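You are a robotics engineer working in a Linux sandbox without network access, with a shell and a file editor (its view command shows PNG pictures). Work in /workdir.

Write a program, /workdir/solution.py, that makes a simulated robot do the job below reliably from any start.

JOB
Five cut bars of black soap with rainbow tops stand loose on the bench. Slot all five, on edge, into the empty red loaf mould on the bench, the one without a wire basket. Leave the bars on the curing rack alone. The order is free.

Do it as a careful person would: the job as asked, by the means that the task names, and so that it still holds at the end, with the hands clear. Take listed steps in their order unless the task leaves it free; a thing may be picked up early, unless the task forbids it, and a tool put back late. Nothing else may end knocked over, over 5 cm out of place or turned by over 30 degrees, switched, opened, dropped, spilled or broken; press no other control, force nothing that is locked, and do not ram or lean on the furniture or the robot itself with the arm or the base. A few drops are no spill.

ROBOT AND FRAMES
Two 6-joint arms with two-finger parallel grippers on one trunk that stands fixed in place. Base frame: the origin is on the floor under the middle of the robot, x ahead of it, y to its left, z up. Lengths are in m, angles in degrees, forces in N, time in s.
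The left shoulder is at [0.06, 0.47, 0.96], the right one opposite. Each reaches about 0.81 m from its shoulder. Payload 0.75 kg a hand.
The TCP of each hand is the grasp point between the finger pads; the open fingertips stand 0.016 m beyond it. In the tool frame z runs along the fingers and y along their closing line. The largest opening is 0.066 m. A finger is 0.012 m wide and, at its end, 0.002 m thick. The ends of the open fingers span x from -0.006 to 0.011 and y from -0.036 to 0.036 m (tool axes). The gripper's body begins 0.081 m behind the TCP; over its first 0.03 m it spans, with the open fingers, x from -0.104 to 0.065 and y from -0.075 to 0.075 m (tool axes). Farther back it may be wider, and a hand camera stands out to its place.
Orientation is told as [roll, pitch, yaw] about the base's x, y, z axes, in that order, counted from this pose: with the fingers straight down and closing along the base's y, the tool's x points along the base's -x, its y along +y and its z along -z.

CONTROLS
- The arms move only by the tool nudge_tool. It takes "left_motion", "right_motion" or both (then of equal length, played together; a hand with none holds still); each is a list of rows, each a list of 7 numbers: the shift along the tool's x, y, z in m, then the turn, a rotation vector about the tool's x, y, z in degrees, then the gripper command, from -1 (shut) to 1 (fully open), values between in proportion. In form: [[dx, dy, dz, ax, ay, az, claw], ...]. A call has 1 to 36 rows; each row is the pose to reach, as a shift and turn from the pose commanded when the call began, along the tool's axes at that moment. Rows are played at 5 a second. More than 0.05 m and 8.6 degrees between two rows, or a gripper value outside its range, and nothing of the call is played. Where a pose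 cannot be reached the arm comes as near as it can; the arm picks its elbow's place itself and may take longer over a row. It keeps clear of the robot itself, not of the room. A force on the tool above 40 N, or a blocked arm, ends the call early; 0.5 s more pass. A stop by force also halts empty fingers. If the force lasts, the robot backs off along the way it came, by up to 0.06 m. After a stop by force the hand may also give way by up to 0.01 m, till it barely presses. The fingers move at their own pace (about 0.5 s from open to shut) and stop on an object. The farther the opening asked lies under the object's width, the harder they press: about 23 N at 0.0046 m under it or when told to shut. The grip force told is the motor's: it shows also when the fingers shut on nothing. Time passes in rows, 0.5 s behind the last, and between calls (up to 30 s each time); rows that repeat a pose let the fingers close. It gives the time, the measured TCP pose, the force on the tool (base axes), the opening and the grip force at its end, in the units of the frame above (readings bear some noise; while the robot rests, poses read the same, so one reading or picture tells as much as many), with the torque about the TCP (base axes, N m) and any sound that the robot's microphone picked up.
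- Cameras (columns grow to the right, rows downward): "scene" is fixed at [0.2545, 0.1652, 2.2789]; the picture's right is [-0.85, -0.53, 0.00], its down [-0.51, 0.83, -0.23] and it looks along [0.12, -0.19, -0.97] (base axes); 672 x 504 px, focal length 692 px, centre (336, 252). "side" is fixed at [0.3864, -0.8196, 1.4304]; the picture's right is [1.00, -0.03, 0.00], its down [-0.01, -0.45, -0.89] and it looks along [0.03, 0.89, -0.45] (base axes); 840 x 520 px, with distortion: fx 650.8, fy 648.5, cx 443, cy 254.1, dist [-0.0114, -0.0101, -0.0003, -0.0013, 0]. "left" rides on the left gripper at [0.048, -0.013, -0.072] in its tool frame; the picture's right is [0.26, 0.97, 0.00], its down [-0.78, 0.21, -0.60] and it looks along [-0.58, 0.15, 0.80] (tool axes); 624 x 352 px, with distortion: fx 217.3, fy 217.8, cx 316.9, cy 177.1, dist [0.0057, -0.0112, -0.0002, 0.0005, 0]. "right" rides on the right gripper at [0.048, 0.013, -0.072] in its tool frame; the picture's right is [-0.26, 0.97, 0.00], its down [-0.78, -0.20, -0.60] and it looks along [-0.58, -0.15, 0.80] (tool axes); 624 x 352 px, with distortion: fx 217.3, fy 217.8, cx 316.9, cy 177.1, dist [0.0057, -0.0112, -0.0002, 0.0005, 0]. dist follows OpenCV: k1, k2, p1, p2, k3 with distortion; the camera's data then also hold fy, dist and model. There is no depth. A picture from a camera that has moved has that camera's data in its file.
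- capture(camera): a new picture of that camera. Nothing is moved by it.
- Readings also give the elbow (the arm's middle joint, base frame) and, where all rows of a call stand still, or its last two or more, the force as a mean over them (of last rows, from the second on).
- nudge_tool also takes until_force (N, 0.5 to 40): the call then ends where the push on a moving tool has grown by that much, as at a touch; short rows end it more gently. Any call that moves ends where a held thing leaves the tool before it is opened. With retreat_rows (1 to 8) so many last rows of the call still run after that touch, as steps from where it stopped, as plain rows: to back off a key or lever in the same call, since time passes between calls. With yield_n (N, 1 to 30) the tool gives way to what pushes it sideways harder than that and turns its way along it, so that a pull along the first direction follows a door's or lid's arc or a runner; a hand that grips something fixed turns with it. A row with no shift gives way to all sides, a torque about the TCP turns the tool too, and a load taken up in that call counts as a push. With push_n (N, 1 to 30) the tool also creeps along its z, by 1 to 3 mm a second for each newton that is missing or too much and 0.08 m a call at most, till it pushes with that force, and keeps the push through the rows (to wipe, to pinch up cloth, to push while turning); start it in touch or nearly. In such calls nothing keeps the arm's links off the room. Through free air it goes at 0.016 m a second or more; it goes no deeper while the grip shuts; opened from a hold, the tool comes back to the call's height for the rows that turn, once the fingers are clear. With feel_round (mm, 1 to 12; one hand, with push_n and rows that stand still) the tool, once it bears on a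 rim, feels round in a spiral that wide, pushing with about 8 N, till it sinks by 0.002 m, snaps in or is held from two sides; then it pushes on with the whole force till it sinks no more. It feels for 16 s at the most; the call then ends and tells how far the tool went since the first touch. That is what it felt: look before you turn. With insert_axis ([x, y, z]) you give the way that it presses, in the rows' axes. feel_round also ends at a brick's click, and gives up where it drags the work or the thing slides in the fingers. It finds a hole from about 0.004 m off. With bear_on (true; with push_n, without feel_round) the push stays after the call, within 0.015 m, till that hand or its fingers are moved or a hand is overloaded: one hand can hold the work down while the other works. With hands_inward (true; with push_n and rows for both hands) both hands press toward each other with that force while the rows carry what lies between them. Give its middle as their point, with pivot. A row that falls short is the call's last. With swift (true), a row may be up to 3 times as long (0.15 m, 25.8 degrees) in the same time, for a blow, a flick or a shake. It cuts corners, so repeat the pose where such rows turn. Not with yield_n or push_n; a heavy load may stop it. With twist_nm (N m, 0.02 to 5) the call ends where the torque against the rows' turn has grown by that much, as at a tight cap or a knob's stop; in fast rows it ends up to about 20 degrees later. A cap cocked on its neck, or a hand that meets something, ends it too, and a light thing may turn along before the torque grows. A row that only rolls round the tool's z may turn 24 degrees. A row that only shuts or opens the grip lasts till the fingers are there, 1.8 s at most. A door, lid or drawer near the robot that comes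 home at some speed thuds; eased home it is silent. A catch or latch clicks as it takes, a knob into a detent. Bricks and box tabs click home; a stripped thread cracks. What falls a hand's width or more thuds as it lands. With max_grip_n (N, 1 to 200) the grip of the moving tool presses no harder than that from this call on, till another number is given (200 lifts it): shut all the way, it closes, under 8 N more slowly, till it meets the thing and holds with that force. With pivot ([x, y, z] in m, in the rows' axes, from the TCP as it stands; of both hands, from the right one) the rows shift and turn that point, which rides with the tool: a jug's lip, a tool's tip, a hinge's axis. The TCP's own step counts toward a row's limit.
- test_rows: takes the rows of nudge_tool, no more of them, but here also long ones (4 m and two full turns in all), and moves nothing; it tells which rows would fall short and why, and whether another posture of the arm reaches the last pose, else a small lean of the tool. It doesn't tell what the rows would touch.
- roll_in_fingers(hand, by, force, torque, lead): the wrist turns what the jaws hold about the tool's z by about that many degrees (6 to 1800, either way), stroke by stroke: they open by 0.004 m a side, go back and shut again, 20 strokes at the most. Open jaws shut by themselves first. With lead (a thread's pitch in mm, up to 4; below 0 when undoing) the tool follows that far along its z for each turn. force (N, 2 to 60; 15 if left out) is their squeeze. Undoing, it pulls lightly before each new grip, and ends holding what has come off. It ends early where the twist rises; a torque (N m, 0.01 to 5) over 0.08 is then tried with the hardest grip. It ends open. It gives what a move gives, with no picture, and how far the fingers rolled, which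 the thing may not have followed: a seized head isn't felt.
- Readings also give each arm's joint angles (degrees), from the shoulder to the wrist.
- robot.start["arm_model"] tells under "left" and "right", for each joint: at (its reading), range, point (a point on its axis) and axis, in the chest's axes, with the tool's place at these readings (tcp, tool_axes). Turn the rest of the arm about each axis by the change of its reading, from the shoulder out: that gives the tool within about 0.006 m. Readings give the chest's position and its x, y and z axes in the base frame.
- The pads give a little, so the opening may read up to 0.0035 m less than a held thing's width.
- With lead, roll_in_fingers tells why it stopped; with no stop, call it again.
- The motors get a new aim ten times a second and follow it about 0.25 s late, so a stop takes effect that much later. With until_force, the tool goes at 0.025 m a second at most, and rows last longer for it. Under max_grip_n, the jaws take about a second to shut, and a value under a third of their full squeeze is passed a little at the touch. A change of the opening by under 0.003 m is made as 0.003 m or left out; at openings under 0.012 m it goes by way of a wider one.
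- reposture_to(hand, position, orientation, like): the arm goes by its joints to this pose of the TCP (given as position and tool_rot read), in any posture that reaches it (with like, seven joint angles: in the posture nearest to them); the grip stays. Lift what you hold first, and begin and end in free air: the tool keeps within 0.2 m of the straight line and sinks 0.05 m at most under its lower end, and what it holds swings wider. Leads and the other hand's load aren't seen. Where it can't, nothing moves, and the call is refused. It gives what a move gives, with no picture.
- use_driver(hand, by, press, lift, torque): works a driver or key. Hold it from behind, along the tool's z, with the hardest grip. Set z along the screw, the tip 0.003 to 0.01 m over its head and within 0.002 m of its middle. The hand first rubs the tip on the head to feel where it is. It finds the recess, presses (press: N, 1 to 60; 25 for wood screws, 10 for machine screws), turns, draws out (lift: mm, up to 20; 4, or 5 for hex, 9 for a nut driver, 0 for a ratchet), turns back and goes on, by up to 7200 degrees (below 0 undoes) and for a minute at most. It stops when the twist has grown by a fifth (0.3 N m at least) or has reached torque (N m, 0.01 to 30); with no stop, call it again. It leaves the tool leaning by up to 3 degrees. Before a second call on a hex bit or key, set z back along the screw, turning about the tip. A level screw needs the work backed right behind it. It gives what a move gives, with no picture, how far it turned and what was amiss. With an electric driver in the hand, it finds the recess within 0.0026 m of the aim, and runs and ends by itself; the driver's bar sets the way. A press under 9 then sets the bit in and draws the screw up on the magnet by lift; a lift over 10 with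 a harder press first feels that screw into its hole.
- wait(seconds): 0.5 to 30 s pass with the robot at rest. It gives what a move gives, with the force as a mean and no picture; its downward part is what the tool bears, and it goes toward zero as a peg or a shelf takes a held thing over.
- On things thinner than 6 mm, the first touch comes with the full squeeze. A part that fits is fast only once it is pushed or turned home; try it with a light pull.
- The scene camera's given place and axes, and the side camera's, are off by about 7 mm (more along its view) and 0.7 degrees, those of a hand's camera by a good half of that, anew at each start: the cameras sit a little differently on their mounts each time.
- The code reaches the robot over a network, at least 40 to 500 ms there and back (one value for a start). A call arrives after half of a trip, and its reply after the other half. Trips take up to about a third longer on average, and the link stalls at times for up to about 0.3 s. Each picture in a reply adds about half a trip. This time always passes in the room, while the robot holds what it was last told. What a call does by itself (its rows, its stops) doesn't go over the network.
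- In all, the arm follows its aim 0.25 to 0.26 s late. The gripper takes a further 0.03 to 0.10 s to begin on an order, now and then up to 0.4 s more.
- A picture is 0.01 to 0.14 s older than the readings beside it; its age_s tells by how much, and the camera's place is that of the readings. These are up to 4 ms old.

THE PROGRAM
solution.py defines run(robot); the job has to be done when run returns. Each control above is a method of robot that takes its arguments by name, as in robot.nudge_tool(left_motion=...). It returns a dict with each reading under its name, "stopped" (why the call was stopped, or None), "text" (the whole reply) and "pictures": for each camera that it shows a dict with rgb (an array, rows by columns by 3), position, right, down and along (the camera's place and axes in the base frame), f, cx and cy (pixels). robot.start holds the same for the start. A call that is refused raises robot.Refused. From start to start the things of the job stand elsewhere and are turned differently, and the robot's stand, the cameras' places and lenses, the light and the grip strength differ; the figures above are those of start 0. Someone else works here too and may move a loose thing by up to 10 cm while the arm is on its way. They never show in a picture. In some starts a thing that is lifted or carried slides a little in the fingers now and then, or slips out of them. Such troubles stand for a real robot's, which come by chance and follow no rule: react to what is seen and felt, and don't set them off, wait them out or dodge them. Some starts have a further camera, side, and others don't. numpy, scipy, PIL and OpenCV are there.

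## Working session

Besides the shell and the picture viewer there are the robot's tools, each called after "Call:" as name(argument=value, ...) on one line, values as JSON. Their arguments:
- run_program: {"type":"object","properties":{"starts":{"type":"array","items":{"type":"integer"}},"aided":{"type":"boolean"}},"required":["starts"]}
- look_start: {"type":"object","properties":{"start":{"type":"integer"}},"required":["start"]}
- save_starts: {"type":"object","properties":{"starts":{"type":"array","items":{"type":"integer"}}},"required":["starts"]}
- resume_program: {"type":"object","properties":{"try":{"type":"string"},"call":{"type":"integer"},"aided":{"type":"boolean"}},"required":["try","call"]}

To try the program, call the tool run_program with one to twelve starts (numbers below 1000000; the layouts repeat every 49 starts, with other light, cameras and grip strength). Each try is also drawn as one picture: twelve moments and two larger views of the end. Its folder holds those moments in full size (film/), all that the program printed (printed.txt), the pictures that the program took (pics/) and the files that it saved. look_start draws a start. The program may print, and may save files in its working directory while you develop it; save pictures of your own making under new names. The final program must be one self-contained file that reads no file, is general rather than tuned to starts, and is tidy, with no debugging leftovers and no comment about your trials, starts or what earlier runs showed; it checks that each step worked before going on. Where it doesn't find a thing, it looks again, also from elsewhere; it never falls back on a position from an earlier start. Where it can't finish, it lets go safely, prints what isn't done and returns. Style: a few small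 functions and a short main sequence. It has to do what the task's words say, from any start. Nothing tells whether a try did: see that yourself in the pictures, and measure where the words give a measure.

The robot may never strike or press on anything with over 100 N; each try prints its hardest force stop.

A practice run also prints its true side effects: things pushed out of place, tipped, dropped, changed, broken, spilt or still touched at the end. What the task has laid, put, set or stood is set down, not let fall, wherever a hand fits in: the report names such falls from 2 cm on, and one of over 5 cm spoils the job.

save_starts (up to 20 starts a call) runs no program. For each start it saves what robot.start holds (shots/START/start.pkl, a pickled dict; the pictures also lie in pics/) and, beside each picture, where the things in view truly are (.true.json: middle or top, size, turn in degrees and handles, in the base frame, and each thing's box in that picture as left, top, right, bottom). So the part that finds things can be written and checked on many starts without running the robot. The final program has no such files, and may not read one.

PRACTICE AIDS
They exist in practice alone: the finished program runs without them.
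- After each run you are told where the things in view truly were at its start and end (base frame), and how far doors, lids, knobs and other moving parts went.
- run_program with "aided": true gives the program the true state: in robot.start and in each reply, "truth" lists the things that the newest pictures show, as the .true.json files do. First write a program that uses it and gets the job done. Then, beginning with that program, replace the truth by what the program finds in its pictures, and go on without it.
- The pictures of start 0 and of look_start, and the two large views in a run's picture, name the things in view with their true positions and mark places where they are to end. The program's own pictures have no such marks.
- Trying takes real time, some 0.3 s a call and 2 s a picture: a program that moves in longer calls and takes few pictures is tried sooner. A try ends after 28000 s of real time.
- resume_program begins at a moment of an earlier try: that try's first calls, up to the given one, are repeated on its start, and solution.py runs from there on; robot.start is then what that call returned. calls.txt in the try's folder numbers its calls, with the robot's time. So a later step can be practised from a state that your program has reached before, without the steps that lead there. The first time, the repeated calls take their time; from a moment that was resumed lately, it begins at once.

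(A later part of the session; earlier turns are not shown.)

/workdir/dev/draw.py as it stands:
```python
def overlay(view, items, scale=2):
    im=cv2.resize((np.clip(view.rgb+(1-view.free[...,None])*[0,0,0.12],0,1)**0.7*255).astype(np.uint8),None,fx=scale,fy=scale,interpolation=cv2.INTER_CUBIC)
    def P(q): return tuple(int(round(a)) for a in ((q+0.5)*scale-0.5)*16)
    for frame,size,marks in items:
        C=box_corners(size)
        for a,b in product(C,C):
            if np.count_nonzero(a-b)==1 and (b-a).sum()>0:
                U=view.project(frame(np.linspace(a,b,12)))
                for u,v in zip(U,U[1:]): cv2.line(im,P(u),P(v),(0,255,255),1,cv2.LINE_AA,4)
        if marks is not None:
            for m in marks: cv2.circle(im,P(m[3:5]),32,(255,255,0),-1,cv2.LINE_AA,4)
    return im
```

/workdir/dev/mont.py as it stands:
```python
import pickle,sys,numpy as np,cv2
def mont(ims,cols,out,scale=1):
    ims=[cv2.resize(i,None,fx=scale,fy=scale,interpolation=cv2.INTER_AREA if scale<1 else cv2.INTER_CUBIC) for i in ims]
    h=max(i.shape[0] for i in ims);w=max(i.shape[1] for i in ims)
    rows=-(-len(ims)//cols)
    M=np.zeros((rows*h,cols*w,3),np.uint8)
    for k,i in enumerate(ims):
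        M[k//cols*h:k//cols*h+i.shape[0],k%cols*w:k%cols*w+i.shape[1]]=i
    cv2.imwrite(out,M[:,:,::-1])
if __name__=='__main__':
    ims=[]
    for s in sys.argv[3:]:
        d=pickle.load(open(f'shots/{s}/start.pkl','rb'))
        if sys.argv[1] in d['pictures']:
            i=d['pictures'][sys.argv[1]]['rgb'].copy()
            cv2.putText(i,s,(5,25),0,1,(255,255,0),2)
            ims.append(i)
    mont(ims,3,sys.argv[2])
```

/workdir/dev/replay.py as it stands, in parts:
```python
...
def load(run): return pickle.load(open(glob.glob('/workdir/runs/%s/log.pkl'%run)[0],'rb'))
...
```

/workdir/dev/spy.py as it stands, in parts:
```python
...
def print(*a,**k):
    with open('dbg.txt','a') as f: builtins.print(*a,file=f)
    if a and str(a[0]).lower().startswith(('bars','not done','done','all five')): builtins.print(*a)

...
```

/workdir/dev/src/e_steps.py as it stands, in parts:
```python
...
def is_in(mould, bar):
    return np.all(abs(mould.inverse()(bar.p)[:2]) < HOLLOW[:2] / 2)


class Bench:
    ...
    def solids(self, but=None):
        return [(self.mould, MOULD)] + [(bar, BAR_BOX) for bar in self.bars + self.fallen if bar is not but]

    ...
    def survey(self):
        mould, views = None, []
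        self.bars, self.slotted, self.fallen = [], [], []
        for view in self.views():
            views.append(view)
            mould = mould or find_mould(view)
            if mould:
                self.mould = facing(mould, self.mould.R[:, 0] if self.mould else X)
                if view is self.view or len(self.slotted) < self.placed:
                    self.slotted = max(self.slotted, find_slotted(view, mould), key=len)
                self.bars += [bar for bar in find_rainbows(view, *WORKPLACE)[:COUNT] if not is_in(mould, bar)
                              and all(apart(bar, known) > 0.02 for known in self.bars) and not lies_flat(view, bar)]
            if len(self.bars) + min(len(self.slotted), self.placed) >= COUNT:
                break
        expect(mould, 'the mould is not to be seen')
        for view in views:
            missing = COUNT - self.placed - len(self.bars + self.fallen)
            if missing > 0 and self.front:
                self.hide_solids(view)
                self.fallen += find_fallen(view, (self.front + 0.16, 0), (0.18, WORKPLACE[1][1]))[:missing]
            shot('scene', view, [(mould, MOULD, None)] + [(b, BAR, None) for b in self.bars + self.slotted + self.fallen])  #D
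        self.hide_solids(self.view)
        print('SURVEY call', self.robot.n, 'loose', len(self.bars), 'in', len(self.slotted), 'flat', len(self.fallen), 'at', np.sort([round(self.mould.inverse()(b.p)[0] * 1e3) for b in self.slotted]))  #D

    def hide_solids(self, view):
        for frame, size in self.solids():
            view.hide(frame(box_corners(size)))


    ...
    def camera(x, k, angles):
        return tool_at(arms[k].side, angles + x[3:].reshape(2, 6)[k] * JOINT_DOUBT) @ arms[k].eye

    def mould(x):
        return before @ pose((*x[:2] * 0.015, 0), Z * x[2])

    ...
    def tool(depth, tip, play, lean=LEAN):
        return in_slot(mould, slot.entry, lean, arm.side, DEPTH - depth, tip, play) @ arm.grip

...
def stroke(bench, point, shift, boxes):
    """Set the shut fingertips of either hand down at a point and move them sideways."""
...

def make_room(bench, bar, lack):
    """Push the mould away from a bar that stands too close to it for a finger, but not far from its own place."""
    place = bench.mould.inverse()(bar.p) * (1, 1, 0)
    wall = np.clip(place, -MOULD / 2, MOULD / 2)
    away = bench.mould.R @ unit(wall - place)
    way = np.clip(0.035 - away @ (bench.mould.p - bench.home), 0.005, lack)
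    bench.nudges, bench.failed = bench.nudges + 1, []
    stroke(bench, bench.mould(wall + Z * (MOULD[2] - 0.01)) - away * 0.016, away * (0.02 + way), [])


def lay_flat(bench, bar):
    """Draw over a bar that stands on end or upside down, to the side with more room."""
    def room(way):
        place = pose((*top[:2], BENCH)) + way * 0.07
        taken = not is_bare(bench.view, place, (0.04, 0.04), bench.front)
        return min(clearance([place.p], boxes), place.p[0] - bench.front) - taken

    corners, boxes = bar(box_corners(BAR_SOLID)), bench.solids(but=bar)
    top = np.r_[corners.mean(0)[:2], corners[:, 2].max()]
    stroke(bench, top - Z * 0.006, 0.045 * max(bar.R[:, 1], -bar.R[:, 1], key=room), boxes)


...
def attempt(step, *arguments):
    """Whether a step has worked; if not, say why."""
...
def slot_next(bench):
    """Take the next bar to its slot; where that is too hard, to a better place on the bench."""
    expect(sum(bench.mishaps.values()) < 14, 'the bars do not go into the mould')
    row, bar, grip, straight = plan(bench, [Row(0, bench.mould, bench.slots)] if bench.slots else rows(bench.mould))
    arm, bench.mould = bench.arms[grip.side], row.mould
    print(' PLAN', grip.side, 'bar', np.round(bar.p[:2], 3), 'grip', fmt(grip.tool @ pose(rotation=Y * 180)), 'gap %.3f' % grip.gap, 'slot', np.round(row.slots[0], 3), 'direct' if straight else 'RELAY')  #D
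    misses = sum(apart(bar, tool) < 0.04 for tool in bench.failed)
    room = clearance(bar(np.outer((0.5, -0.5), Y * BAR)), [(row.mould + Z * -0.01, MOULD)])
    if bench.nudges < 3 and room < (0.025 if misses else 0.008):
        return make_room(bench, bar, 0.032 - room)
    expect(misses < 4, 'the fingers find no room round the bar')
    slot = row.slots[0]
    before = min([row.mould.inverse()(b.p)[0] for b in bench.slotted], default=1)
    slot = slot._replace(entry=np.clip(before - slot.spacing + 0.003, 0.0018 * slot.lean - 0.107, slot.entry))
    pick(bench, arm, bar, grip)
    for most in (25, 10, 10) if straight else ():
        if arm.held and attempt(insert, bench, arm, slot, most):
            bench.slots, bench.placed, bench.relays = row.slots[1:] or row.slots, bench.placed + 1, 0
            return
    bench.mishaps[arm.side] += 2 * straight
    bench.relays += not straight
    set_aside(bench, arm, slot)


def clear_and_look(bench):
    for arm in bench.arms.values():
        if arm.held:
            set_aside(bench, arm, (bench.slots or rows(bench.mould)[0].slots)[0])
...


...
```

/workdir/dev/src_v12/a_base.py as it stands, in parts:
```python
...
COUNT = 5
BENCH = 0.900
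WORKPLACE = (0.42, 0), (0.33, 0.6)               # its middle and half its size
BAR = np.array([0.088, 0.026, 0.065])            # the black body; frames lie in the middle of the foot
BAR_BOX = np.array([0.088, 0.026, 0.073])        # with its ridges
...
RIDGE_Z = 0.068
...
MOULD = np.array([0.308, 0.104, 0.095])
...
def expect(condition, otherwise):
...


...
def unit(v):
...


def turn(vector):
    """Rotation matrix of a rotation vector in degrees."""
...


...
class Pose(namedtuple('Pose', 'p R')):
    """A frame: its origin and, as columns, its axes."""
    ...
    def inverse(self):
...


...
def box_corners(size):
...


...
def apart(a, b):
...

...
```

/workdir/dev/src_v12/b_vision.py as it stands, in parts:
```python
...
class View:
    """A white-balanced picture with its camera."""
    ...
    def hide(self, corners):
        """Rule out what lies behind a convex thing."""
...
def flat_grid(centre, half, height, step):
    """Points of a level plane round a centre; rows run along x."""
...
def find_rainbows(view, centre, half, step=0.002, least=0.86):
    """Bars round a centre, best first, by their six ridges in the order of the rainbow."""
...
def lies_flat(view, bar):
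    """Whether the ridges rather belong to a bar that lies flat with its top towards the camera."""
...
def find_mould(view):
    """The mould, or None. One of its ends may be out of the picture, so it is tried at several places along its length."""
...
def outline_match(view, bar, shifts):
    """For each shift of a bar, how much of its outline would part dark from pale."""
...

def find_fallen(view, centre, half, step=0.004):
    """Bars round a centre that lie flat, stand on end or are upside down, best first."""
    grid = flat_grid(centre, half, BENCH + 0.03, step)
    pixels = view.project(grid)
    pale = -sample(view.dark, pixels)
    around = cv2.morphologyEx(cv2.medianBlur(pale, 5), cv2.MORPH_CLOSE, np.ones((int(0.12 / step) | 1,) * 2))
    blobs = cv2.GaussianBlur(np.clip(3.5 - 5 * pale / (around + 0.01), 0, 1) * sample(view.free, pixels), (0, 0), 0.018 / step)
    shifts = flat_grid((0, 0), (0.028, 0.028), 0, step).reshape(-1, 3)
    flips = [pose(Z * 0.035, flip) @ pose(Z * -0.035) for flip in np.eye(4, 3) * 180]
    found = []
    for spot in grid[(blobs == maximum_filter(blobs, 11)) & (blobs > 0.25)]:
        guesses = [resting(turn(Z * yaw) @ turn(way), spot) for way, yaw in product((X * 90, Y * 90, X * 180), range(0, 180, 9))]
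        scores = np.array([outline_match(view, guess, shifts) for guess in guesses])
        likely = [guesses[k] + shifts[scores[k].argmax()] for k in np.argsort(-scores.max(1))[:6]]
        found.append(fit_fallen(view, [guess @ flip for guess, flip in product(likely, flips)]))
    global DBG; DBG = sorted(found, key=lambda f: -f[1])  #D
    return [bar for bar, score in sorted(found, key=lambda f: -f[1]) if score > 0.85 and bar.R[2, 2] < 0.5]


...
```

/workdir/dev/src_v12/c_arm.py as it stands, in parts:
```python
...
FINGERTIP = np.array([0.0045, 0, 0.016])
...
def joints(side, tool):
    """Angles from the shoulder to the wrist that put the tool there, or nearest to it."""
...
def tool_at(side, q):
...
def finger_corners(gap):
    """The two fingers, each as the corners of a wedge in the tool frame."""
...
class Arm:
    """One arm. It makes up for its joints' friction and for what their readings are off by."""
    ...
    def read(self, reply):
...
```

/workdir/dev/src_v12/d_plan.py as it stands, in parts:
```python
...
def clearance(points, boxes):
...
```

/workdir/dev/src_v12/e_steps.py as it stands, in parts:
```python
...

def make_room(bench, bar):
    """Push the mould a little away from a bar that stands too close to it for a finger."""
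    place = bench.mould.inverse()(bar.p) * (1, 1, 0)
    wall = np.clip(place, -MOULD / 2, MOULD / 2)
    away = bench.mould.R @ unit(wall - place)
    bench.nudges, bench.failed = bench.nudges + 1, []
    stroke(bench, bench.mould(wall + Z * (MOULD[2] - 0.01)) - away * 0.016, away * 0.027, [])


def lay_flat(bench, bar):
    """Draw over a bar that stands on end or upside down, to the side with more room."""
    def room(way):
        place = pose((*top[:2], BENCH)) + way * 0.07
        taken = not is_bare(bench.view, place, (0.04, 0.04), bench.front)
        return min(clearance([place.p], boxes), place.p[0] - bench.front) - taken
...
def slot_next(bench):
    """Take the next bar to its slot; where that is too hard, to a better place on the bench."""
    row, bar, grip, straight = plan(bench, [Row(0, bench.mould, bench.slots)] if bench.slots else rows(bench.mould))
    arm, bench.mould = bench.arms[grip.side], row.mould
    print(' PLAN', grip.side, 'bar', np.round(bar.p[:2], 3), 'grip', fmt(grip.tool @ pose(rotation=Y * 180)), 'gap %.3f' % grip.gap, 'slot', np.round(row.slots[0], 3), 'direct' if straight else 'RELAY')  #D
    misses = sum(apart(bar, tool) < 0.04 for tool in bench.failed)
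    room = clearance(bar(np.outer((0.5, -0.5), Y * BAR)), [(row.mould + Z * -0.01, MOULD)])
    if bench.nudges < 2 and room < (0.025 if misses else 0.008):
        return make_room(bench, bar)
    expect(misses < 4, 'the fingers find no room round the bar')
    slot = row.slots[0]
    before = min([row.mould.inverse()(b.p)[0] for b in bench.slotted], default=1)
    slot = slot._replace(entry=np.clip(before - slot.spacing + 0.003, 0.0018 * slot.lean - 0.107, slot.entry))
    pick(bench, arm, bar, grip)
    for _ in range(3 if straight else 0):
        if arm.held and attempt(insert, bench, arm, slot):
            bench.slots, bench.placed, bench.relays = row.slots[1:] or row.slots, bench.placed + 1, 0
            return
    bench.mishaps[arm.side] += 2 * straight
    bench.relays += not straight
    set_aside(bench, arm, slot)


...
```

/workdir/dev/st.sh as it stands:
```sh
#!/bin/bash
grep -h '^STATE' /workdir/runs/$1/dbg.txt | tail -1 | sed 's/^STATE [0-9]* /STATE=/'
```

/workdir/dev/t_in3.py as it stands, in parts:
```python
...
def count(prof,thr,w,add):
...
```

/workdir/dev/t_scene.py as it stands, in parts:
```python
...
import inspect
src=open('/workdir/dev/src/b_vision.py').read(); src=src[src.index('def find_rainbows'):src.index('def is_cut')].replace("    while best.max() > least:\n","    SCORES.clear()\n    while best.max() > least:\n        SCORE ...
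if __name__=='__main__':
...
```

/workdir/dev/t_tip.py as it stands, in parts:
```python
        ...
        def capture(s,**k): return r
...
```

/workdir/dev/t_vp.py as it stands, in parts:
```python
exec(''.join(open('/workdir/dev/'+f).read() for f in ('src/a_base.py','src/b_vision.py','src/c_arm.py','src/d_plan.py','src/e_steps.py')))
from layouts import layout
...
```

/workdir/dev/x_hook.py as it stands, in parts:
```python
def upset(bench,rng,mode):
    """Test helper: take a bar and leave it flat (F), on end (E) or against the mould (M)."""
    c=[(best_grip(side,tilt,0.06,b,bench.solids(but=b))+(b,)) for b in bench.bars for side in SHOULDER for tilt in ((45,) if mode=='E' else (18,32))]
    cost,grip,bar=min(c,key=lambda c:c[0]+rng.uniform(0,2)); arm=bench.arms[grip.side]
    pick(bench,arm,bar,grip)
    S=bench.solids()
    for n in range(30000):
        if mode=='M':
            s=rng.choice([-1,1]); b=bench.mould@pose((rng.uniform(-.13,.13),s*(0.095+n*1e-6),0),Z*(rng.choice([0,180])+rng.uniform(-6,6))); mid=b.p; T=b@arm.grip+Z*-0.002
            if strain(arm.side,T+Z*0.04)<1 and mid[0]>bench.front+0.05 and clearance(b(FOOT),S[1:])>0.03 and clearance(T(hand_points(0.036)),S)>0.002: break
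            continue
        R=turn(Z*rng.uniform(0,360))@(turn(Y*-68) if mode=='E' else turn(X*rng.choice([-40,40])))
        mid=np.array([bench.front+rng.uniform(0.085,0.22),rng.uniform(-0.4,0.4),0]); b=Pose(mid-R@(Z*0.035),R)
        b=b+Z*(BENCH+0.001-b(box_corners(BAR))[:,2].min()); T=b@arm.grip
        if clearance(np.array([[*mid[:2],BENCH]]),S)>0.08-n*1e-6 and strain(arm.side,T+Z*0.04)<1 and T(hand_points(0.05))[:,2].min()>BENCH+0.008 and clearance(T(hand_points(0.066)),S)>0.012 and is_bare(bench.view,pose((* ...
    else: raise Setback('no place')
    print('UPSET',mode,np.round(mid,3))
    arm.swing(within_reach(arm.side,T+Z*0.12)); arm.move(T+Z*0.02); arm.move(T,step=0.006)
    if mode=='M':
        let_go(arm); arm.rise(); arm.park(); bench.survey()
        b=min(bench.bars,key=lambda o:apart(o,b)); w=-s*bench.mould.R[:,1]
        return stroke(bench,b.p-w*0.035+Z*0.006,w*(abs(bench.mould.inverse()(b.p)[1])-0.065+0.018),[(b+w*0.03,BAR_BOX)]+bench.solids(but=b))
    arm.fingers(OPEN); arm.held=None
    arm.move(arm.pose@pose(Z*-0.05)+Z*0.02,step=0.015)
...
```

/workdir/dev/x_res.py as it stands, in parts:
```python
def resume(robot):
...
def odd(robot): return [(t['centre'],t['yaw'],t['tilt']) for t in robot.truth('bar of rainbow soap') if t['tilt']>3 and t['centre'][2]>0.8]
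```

```bash
cd /workdir; ls runs/056_start151/ | tail -22 | tr '\n' ' '; echo; grep -l STATE dev/*.py; cat dev/e7.py | head -40; cat dev/replay.py; cat dev/t_fall2.py | head -40; dev/st.sh 056_start153 | cut -c1-200
```

```text
v077_scene.jpg v078_hover.jpg v079_scene.jpg v080_scene.jpg v081_scene.jpg v082_scene.jpg v083_scene.jpg v084_scene.jpg v085_scene.jpg v086_scene.jpg v087_scene.jpg v088_scene.jpg v089_scene.jpg v090_scene.jpg v091_scene.jpg v092_scene.jpg v093_scene.jpg v094_scene.jpg v095_scene.jpg v096_scene.jpg v097_scene.jpg v098_scene.jpg 
dev/t_fall2.py
dev/t_tip.py
dev/x_data.py
dev/x_hook.py
dev/x_res.py

def run(robot):
    robot=Spy(robot)
    arms={s:Arm(robot,s) for s in SHOULDER}
    mounts={s:arms[s].reading.inverse()@View(robot.start['pictures'][s]).camera for s in SHOULDER}
    for a in arms.values(): a.park()
    bench=Bench(robot); bench.survey(); rng=np.random.default_rng(1); M=bench.mould
    C=M(box_corners(MOULD)[1::2]); 
    for side,arm in arms.items():
        v=View(robot.start['pictures'][side]); T0=pose(); v.camera=mounts[side]
        for c in finger_corners(0.01): v.hide(c)
        v.free[230:]=0
        arm.claw=-0.7; poses=[]
        while len(poses)<22:
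            T=pose((rng.uniform(0.25,0.6),rng.uniform(-0.33,0.33),rng.uniform(1.05,1.17)),Z*rng.uniform(0,360))@pose(rotation=X*rng.uniform(-12,12))@pose(rotation=Y*(180+rng.uniform(5,45)))
            if strain(side,T)>2: continue
            v.camera=T@mounts[side]; px=v.project(C)
            if v.shows(px,8).all() and sample(v.free,px).min()>0.9: poses.append(T)
        poses.sort(key=lambda T:joints(side,T)[5])
        for T in poses:
            arm.swing(T); arm.robot.capture(camera=side)
        arm.park()
    robot.save()
import sys,pickle,glob,os,builtins
exec(''.join(open('/workdir/dev/'+f).read() for f in sorted('src/'+x for x in os.listdir('/workdir/dev/src'))+['draw.py','spy.py']))
OUT=[]
def print(*a,**k): OUT.append(' '.join(map(str,a)))
def load(run): return pickle.load(open(glob.glob('/workdir/runs/%s/log.pkl'%run)[0],'rb'))
class Replay:
    Refused=KeyError
    def __init__(s,log): s.log=log; s.start=log[0][2]; s.n=0
    def __getattr__(s,name):
        def call(**k):
            s.n+=1; assert s.log[s.n][0]==name,(s.n,name,s.log[s.n][0]); return s.log[s.n][2]
        return call
exec(open('/workdir/dev/replay.py').read())
import time
from mont import mont
P=builtins.print; ims=[]
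def kind(b): return 'UEF?'[int(np.argmax(abs(b.R[2,[2,0,1]])))] if b.R[2,2]>-0.5 else 'D'
for run in sys.argv[1:]:
    L=load(run); S=eval([l for l in open('/workdir/runs/%s/dbg.txt'%run) if l.startswith('STATE')][-1].split(' ',2)[2])
    for i,(n,k,r) in enumerate(L):
        if n=='capture' and k['camera']!='scene':
            T=[t for t in r['truth'] if t['name'].startswith('bar') and t['tilt']>30 and 0.9<t['centre'][2]<0.95]
            s=k['camera']; rr=[x for _,_,x in L[:i] if s+'_position' in x][-1]
            if not T or rr[s+'_finger_gap']<0.06: continue
            R=Rotation.from_euler('xyz',rr[s+'_tool_rot'],degrees=True).as_matrix(); rd=Pose(np.array(rr[s+'_position']),R*(-1,1,-1))
            e,p,Re=S['arms'][s]; tool=tool_at(s,joints(s,rd)+e); v=View(r['pictures'][s]); v.camera=tool@Pose(np.array(p),np.array(Re))
            for c in finger_corners(0.066): v.hide(tool(c))
            t=min(T,key=lambda t:np.linalg.norm(t['centre']-tool.p))
            if np.linalg.norm(t['centre']-tool.p)>0.22: continue
            t0=time.time(); F=find_fallen(v,np.array(t['centre'])+(0.005,0.005,0),(0.12,0.12))
            P(run,i,t['centre'],t['yaw'],'%.1fs'%(time.time()-t0),'rainbows',[np.round(b.p[:2],3) for b in find_rainbows(v,t['centre'],(0.12,0.12))])
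            for sc,rm,b in F[:3]: P('   %.2f'%sc,rm,kind(b),np.round(b(Z*0.0365)-t['centre'],3),round(heading(b)))
            ims.append(overlay(v,[(b,BAR,None) for sc,rm,b in F if sc>0.5]))
mont(ims,3,"/tmp/z.png",0.5)
STATE={'arms': {'left': ([-0.42111913088695757, 0.29421211460957764, -0.2542008724841441, 1.8505748187313014, 1.9485914401404618, -0.902568118086722], [0.05252485510714174, -0.00986030725046645, -0.06
```

View /workdir/runs/056_start151/film.png

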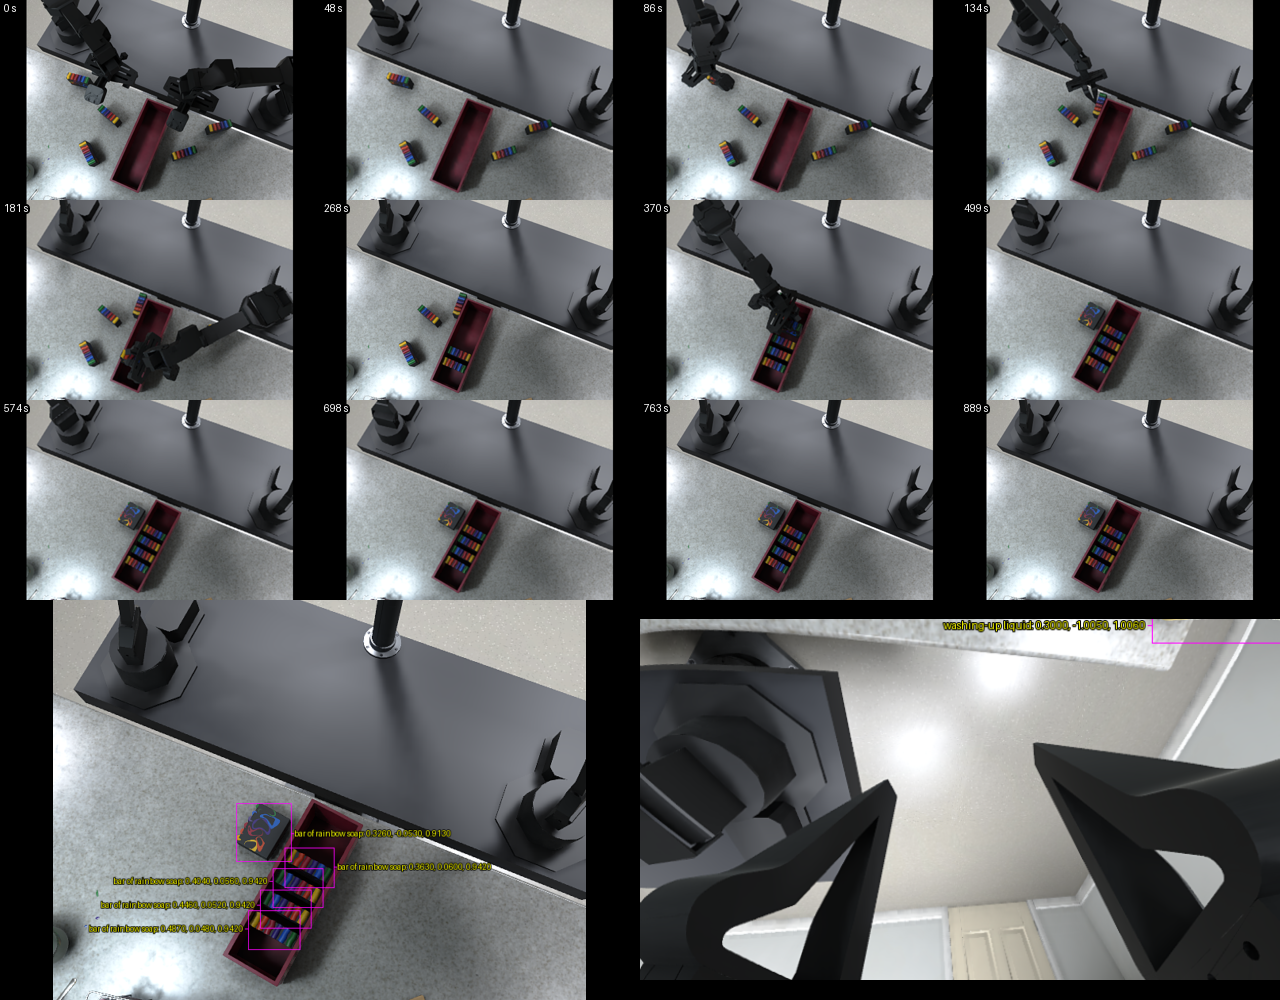

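```bash
cd /workdir/dev; cat x_res.py; cat > t_ghost.py <<'E'
exec(open('/workdir/dev/replay.py').read())
from mont import mont
P=builtins.print; ims=[]
for run in sys.argv[1:]:
    L=load(run); S=eval([l for l in open('/workdir/runs/%s/dbg.txt'%run) if l.startswith('STATE')][-1].split(' ',2)[2])
    for i,(n,k,r) in enumerate(L):
        if n!='capture' or not 214<i<262: continue
        s=k['camera']; v=View(r['pictures'][s])
        if s=='scene':
            v.camera+=np.array(S['offset']); M=find_mould(v); v.hide(M(box_corners(MOULD)))
            F=find_fallen(v,(S['front']+0.16,0),(0.18,0.6)); P(i,'scene fallen',[(round(sc,2),np.round(b(Z*0.035),3)) for b,sc in DBG[:3]]); continue
        rr=[x for _,_,x in L[:i] if s+'_position' in x][-1]
        R=Rotation.from_euler('xyz',rr[s+'_tool_rot'],degrees=True).as_matrix(); rd=Pose(np.array(rr[s+'_position']),R*(-1,1,-1))
        e,p,Re=S['arms'][s]; tool=tool_at(s,joints(s,rd)+e); v.camera=tool@Pose(np.array(p),np.array(Re))
        for c in finger_corners(0.066): v.hide(tool(c))
        for bar in find_rainbows(v,*WORKPLACE)[:5]:
            if is_in(M,bar): continue
            ray = bar(Z * RIDGE_Z) - v.camera.p
            ridge = v.camera.p + ray * (BENCH + BAR[1] / 2 - v.camera.p[2]) / ray[2]
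            R = bar.R @ turn(X * 90 * np.sign(ray @ bar.R[:, 1])); fl=Pose(ridge - R[:, 2] * RIDGE_Z, R)
            shifts = flat_grid((0, 0), (0.004, 0.004), 0, 0.002).reshape(-1, 3)
            P(i,s,np.round(bar.p,3),[round(outline_match(v,b,shifts).max(),2) for b in (fl,bar)])
            ims.append(overlay(v,[(bar,BAR,None),(fl,BAR,None)]))
mont(ims[:2],2,"/tmp/z.png",1)
E
python3 t_ghost.py 056_start151
```

```text
def resume(robot):
    robot=Spy(robot); st=dict(robot.wait(seconds=0.5)); st['pictures']={s:robot.capture(camera=s)['pictures'][s] for s in SHOULDER}
    robot.start=st
    bench=Bench(robot,{side:Arm(robot,side) for side in SHOULDER})
    for s,(e,p,R) in STATE['arms'].items(): bench.arms[s].error=np.array(e); bench.arms[s].eye=Pose(np.array(p),np.array(R))
    bench.offset=np.array(STATE['offset']); bench.front=STATE['front']; bench.junk=[]
    return robot,bench
def odd(robot): return [(t['centre'],t['yaw'],t['tilt']) for t in robot.truth('bar of rainbow soap') if t['tilt']>3 and t['centre'][2]>0.8]
218 scene fallen [(np.float32(1.44), array([ 0.318, -0.056,  0.913])), (np.float32(0.8), array([0.231, 0.074, 0.913])), (np.float32(0.55), array([ 0.19 , -0.475,  0.935]))]
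229 right [ 0.29 -0.11  0.9 ] [np.float32(0.4), np.float32(0.26)]
243 scene fallen [(np.float32(1.43), array([ 0.318, -0.055,  0.913])), (np.float32(0.8), array([0.231, 0.076, 0.913])), (np.float32(0.53), array([ 0.192, -0.471,  0.935]))]
254 right [ 0.291 -0.111  0.9  ] [np.float32(0.44), np.float32(0.25)]
```

View /tmp/z.png

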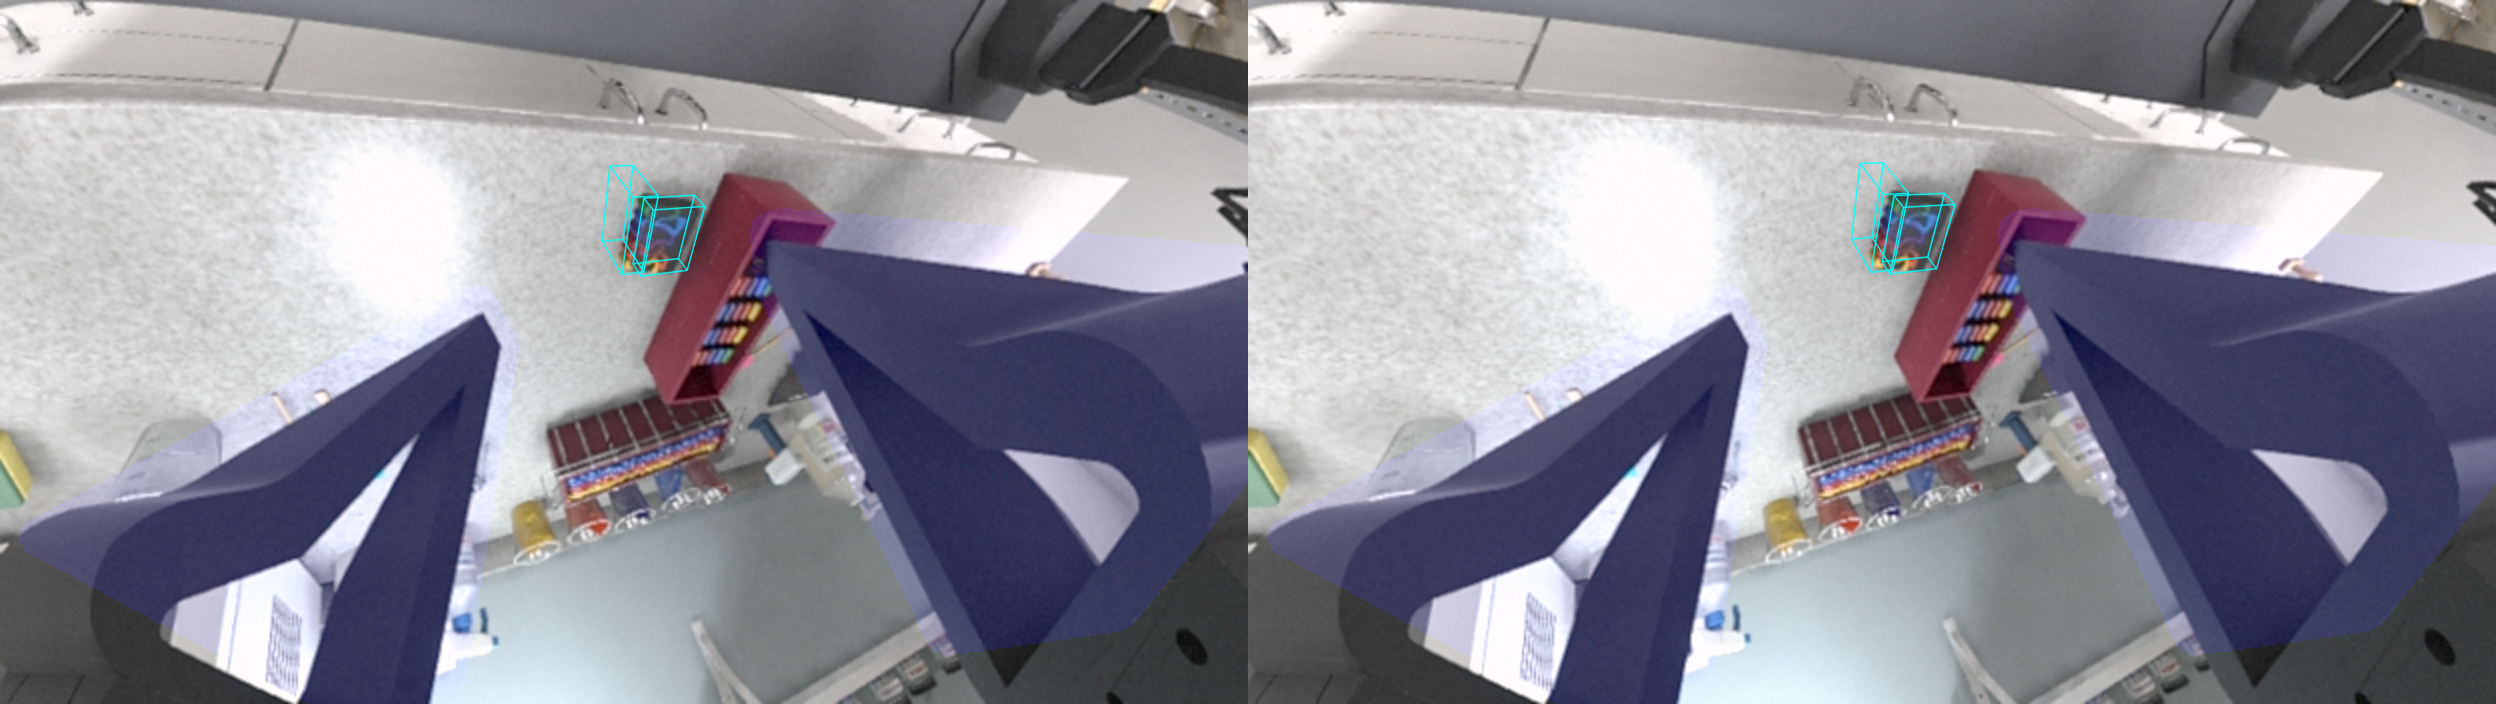

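```bash
cd /workdir/dev; python3 - <<'E'
def sub(f,a,b):
    s=open('src/'+f).read(); assert s.count(a)==1,(f,a,s.count(a)); open('src/'+f,'w').write(s.replace(a,b))
f='e_steps.py'
sub('b_vision.py','def find_fallen(view, centre, half, step=0.004):','def find_fallen(view, centre, half, least, step=0.004):')
sub('b_vision.py','if score > 0.85 and','if score > least and')
sub(f,'''                              and all(apart(bar, known) > 0.02 for known in self.bars) and not lies_flat(view, bar)]
            if len(self.bars) + min(len(self.slotted), self.placed) >= COUNT:
                break
        expect(mould, 'the mould is not to be seen')
        for view in views:
            missing = COUNT - self.placed - len(self.bars + self.fallen)
            if missing > 0 and self.front:
                self.hide_solids(view)
                self.fallen += find_fallen(view, (self.front + 0.16, 0), (0.18, WORKPLACE[1][1]))[:missing]
''','''                              and all(apart(bar, known) > 0.02 for known in self.bars) and not lies_flat(view, bar)]
                if view is self.view:
                    self.add_fallen(view, 1.15)
            if len(self.bars + self.fallen) + min(len(self.slotted), self.placed) >= COUNT:
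                break
        expect(mould, 'the mould is not to be seen')
        for view in views:
            self.add_fallen(view, 0.85)
''')
sub(f,'''    def hide_solids(self, view):''','''    def add_fallen(self, view, least):
        missing = COUNT - self.placed - len(self.bars + self.fallen)
        if missing > 0 and self.front:
            self.hide_solids(view)
            self.fallen += find_fallen(view, (self.front + 0.16, 0), (0.18, WORKPLACE[1][1]), least)[:missing]

    def hide_solids(self, view):''')
s=open('src/'+f).read(); a=s.index('def make_room'); b=s.index('def lay_flat')
s=s[:a]+'''def make_room(bench, bar):
    """Push the mould a little away from a bar that stands too close to it for a finger.

    It is pushed near an end, where it slides before it tips; for a bar by its middle, at each end in turn."""
    place = bench.mould.inverse()(bar.p) * (1, 1, 0)
    wall = np.clip(place, -MOULD / 2, MOULD / 2)
    away = bench.mould.R @ unit(wall - place)
    wall[0] = np.copysign(max(abs(wall[0]), 0.105), wall[0] - 0.05 * (-1) ** bench.nudges)
    way = np.clip(0.035 - away @ (bench.mould.p - bench.home), 0.005, 0.025)
    bench.nudges, bench.failed = bench.nudges + 1, []
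    stroke(bench, bench.mould(wall + Z * (MOULD[2] - 0.01)) - away * 0.016, away * (0.02 + way), [])


'''+s[b:]
open('src/'+f,'w').write(s)
sub(f,"if bench.nudges < 3 and","if bench.nudges < 4 and")
sub(f,"return make_room(bench, bar, 0.032 - room)","return make_room(bench, bar)")
E
cat x_res.py > x_room.py; cat >> x_room.py <<'E'
_move=Arm.move
def mv(self,*g,**k):
    r=_move(self,*g,**k)
    if k.get('step')==0.008 and len(g)==2 and self.claw<0:
        self.robot.capture(camera='side') if SIDE else None; self.robot.capture(camera='scene'); m=self.robot.mould; print('PUSHED',m['centre'],m['yaw'],m.get('tilt'))
    return r
Arm.move=mv
def run(robot):
    global SIDE
    robot,bench=resume(robot); SIDE=False; bench.placed=1; bench.survey(); bench.home=bench.mould.p
    def near(): return min(bench.bars,key=lambda b:clearance([b.p],[(bench.mould,MOULD)]))
    bar=near(); place = bench.mould.inverse()(bar.p) * (1, 1, 0); wall = np.clip(place, -MOULD / 2, MOULD / 2); away = bench.mould.R @ unit(wall - place)
    stroke(bench, bench.mould(wall + Z * (MOULD[2] - 0.01)) - away * 0.016, away * 0.04, [])
    for k in range(5):
        clear_and_look(bench); bar=near(); room = clearance(bar(np.outer((0.5, -0.5), Y * BAR)), [(bench.mould + Z * -0.01, MOULD)])
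        print('ROOM %.1f'%(room*1e3),robot.mould['centre'],robot.mould['yaw'],odd(robot))
        if room>0.025 or k==4: break
        attempt(make_room,bench,bar)
E
./exp.sh x_room.py "$(./st.sh 056_start153)"
```

```text
(no output)
```

Call:
resume_program(try="056_start153", call=109, aided=true)

```text
start 153: the program ran to its end; ended at 265 s after 27 calls; force stops 0; side effects: none; picture: runs/057_start153/film.png
truly, at the start (base frame, m): bar of rainbow soap middle [0.314, 0.175, 0.936], turned -67.0 degrees; spare mould top [0.407, 0.027, 0.906], turned 177.0 degrees; bar of rainbow soap middle [0.304, -0.145, 0.936], turned 123.0 degrees; bar of rainbow soap middle [0.34, 0.265, 0.936], turned 25.0 degrees; bar of rainbow soap middle [0.314, -0.259, 0.936], turned -13.0 degrees; bar of rainbow soap middle [0.394, -0.119, 0.936], turned -83.0 degrees; empty loaf mould middle [0.407, 0.027, 0.947], turned 177.0 degrees; pink spatula spoon middle [0.562, 0.258, 0.904], turned -47.0 degrees; kitchen scale tare button middle [0.574, 0.37, 0.919], slid to -0.0 (shut 0.0, open 0.002)
truly, at the end (base frame, m): bar of rainbow soap middle [0.417, 0.094, 0.936], turned -4.0 degrees; spare mould top [0.406, -0.005, 0.906], turned 177.0 degrees; bar of rainbow soap middle [0.304, -0.145, 0.936], turned 123.0 degrees; bar of rainbow soap middle [0.4, -0.005, 0.942], turned 87.0 degrees; bar of rainbow soap middle [0.294, -0.268, 0.936], turned -20.0 degrees; bar of rainbow soap middle [0.394, -0.119, 0.936], turned -83.0 degrees; lid middle [0.3, -1.005, 1.106], turned -110.0 degrees; soap trimming middle [0.373, -0.824, 0.906], turned -18.0 degrees; washing-up liquid middle [0.3, -1.005, 1.006], turned -110.0 degrees; soap trimming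 middle [0.368, -0.913, 0.905], turned 76.0 degrees; soap trimming middle [0.401, -0.867, 0.904], turned 29.0 degrees; batch card middle [0.305, 0.995, 0.9], turned 0.0 degrees
truly, parts that move: kitchen scale tare button slides from 0 (shut) to 2 (open) mm: -0 at the start, -0 to -0 on the way, -0 at the end; microwave door turns from 0 (shut) to 100 (open) degrees: 0 at the start, 0 to 0 on the way, 0 at the end; top right drawer unit drawer slides from 0 (shut) to 475 (open) mm: 0 at the start, 0 to 0 on the way, 0 at the end; top left drawer unit drawer slides from 0 (shut) to 475 (open) mm: 0 at the start, 0 to 0 on the way, 0 at the end
```

```bash
cd /workdir; grep -E "PUSHED|ROOM|STROKE|Setback" runs/057_start153/dbg.txt; cat dev/t_e2.py | head -30; ls dev/x_*
```

```text
   STROKE left [0.411 0.097 0.985] [-0.002 -0.04   0.   ] 0.1
PUSHED [0.409, 0.008, 0.95] 173.0 3
ROOM 19.8 [0.41, 0.01, 0.947] 173.0 []
   STROKE left [0.308 0.092 0.985] [-0.005 -0.037  0.   ] 0.0
PUSHED [0.406, -0.004, 0.947] 177.0 0
ROOM 34.9 [0.406, -0.005, 0.947] 177.0 []
import sys,glob,re,numpy as np
R=[]
for f in sorted(glob.glob('/workdir/runs/04[4-8]*/dbg.txt')+glob.glob('/workdir/runs/050*/dbg.txt')):
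    L=open(f).read().split('\n'); 
    for i,l in enumerate(L):
        if l.startswith(' PLAN'): side=l.split()[1]; g=re.search(r'grip \[(.*?)\]',l).group(1).replace('|','').split(); first=True
        if l.startswith('   low') and i+4<len(L) and 'ends' in L[i+2] and 'ends' in L[i+4] and 'true' in L[i+4] and 'true' in L[i+2]:
            def p(k):
                t=re.search(r'\[(.*?)\]',L[k-1]).group(1).split(); w=L[k].split()
                e=re.search(r'est \[(.*?)\]',L[k]).group(1).replace('|','').split()
                return [float(w[1]),float(w[2]),float(w[4]),float(t[2]),float(e[2]),float(w[w.index('z')+1]),float(w[w.index('yaw')+1]),float(w[w.index('across')+1])]
            R.append((f.split('/')[3],side,first,[float(x) for x in g],p(i+2),p(i+4))); first=False
A=np.array([r[4]+r[5]+r[3] for r in R if r[2]]); print(len(A))
far=A[:,9]; print(np.histogram(far,[-20,4,8,10,12,14,16,18,20,30]))
names='near far play twist estz truez yaw across'.split()
bad=far<12
for k,n in enumerate(names): print(n,'good %.1f+-%.1f'%(A[~bad,k].mean(),A[~bad,k].std()),'bad %.1f+-%.1f'%(A[bad,k].mean(),A[bad,k].std()))
print('dz',(A[~bad,4]-A[~bad,5]).mean(),(A[~bad,4]-A[~bad,5]).std(),(A[bad,4]-A[bad,5]).mean())
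print('tip',(A[~bad,0]-A[~bad,1]).mean(),(A[bad,0]-A[bad,1]).mean())
for r in R:
    if r[2] and r[5][1]<12: print(r[0],r[1],r[3][2:],r[4],r[5][:4])
for lo,hi in ((80,88),(88,89),(89,90),(90,91),(91,92),(92,93),(93,100)):
    m=(A[:,5]>=lo)&(A[:,5]<hi); print(lo,m.sum(),bad[m].sum())
dev/x_b.py
dev/x_cal.py
dev/x_data.py
dev/x_drag.py
dev/x_enter.py
dev/x_enter2.py
dev/x_enter3.py
dev/x_g.py
dev/x_head.py
dev/x_hook.py
dev/x_lag.py
dev/x_look.py
dev/x_mk.py
dev/x_res.py
dev/x_roll.py
dev/x_room.py
dev/x_settle.py
dev/x_slip.py
dev/x_t.py
dev/x_topple.py
dev/x_up.py
```

```bash
cd /workdir/dev; python3 - <<'E'
exec(open('/workdir/dev/replay.py').read())
P=builtins.print
run='056_start153'
L=load(run); S=eval([l for l in open('/workdir/runs/%s/dbg.txt'%run) if l.startswith('STATE')][-1].split(' ',2)[2])
s='left'
for i in range(109,128):
    n,k,r=L[i]
    if n=='nudge_tool' and 'left_motion' in k:
        R=Rotation.from_euler('xyz',r[s+'_tool_rot'],degrees=True).as_matrix(); rd=Pose(np.array(r[s+'_position']),R*(-1,1,-1))
        e,p,Re=S['arms'][s]; tool=tool_at(s,joints(s,rd)+e)
        P(i,len(k['left_motion']),'tip',np.round(tool(FINGERTIP),4),'z axis',np.round(tool.R[:,2],2),'y',np.round(tool.R[:,1],2),'F',r['left_contact_force'],'gap',r['left_finger_gap'],r['stopped'])
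    else: P(i,n,[ (t['centre'],t['yaw']) for t in r.get('truth',[]) if t['name']=='empty loaf mould'])
E
```

```text
109 capture []
110 20 tip [0.4836 0.2456 1.0381] z axis [ 0.14 -0.42 -0.9 ] y [-0.95 -0.31 -0.  ] F [-15.6, 5.5, -5.7] gap 0.0 None
111 5 tip [0.4143 0.0984 1.0225] z axis [-0.   -0.51 -0.86] y [-1. -0.  0.] F [-14.7, 11.6, -5.2] gap 0.0 None
112 2 tip [0.4142 0.0977 1.0109] z axis [-0.   -0.51 -0.86] y [-1. -0.  0.] F [-5.4, 2.9, 0.6] gap 0.0 None
113 12 tip [0.4139 0.0534 0.9889] z axis [ 0.01 -0.51 -0.86] y [-1.   -0.01 -0.01] F [-14.7, 18.5, -2.9] gap 0.0 None
114 3 tip [0.4156 0.0585 1.0203] z axis [ 0.01 -0.51 -0.86] y [-1.   -0.02 -0.01] F [0.3, 0.2, -9.6] gap 0.0 None
115 20 tip [0.3424 0.7007 1.0868] z axis [ 0.2   0.05 -0.98] y [-0.2  -0.98 -0.09] F [11.8, 10.1, 6.6] gap 0.0 None
116 7 tip [0.1695 0.7528 1.1001] z axis [ 0.04  0.12 -0.99] y [ 0.25 -0.96 -0.11] F [6.6, 11.9, 7.9] gap 0.0 None
117 nudge_tool []
118 capture []
119 20 tip [0.4734 0.2102 1.0362] z axis [ 0.12 -0.44 -0.89] y [-0.97 -0.22 -0.02] F [-14.7, 8.2, -5.8] gap 0.0 None
120 4 tip [0.4125 0.0976 1.0231] z axis [-0.   -0.51 -0.86] y [-1. -0.  0.] F [-13.0, 11.3, -3.9] gap 0.0 None
121 2 tip [0.4117 0.0973 1.0129] z axis [ 0.   -0.51 -0.86] y [-1. -0. -0.] F [3.3, -1.2, 7.1] gap 0.0 None
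122 12 tip [0.4149 0.0543 0.989 ] z axis [ 0.01 -0.5  -0.87] y [-1.   -0.01 -0.01] F [-13.6, 17.9, -3.4] gap 0.0 None
123 3 tip [0.4175 0.0609 1.0216] z axis [ 0.02 -0.5  -0.86] y [-1.   -0.02 -0.02] F [0.8, 0.6, -8.9] gap 0.0 None
124 20 tip [0.341  0.7017 1.0875] z axis [ 0.2   0.06 -0.98] y [-0.2  -0.98 -0.1 ] F [12.4, 9.6, 6.7] gap 0.0 None
125 7 tip [0.1683 0.7541 1.0991] z axis [ 0.03  0.13 -0.99] y [ 0.25 -0.96 -0.11] F [6.1, 13.1, 6.8] gap 0.0 None
126 nudge_tool []
127 capture []
```

```bash
cd /workdir/dev; python3 - <<'E'
f='e_steps.py'
s=open('src/'+f).read(); a=s.index('def make_room'); b=s.index('def lay_flat')
s=s[:a]+'''def make_room(bench, bar):
    """Push the mould a little away from a bar that stands too close to it for a finger.

    It is pushed near an end, where it slides most easily; for a bar by its middle, at each end in turn."""
    place = bench.mould.inverse()(bar.p) * (1, 1, 0)
    wall = np.clip(place, -MOULD / 2, MOULD / 2)
    away = bench.mould.R @ unit(wall - place)
    wall[0] = np.copysign(max(abs(wall[0]), 0.105), wall[0] - 0.04 * (-1) ** bench.nudges)
    spot = bench.mould(wall) - away * 0.018
    height = 0.075 if clearance([spot], bench.solids()[1:]) > 0.015 else 0.082
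    way = np.clip(0.03 - away @ (bench.mould.p - bench.home), 0.003, 0.022)
    bench.nudges, bench.failed = bench.nudges + 1, []
    stroke(bench, spot + Z * height, away * (0.018 + way), [])


'''+s[b:]
open('src/'+f,'w').write(s)
s=open('x_hook.py').read()
s=s.replace("        return stroke(bench,b.p-w*0.035+Z*0.006,w*(abs(bench.mould.inverse()(b.p)[1])-0.065+0.018),[(b+w*0.03,BAR_BOX)]+bench.solids(but=b))",
"        return stroke(bench,b.p-w*0.035+Z*0.008,w*(abs(bench.mould.inverse()(b.p)[1])-0.065+0.018),[(b+w*0.04,BAR_BOX)]+bench.solids(but=b)[1:])")
open('x_hook.py','w').write(s)
E
./exp.sh x_hook.py "MODES='M'; AT=3"
```

```text
(no output)
```

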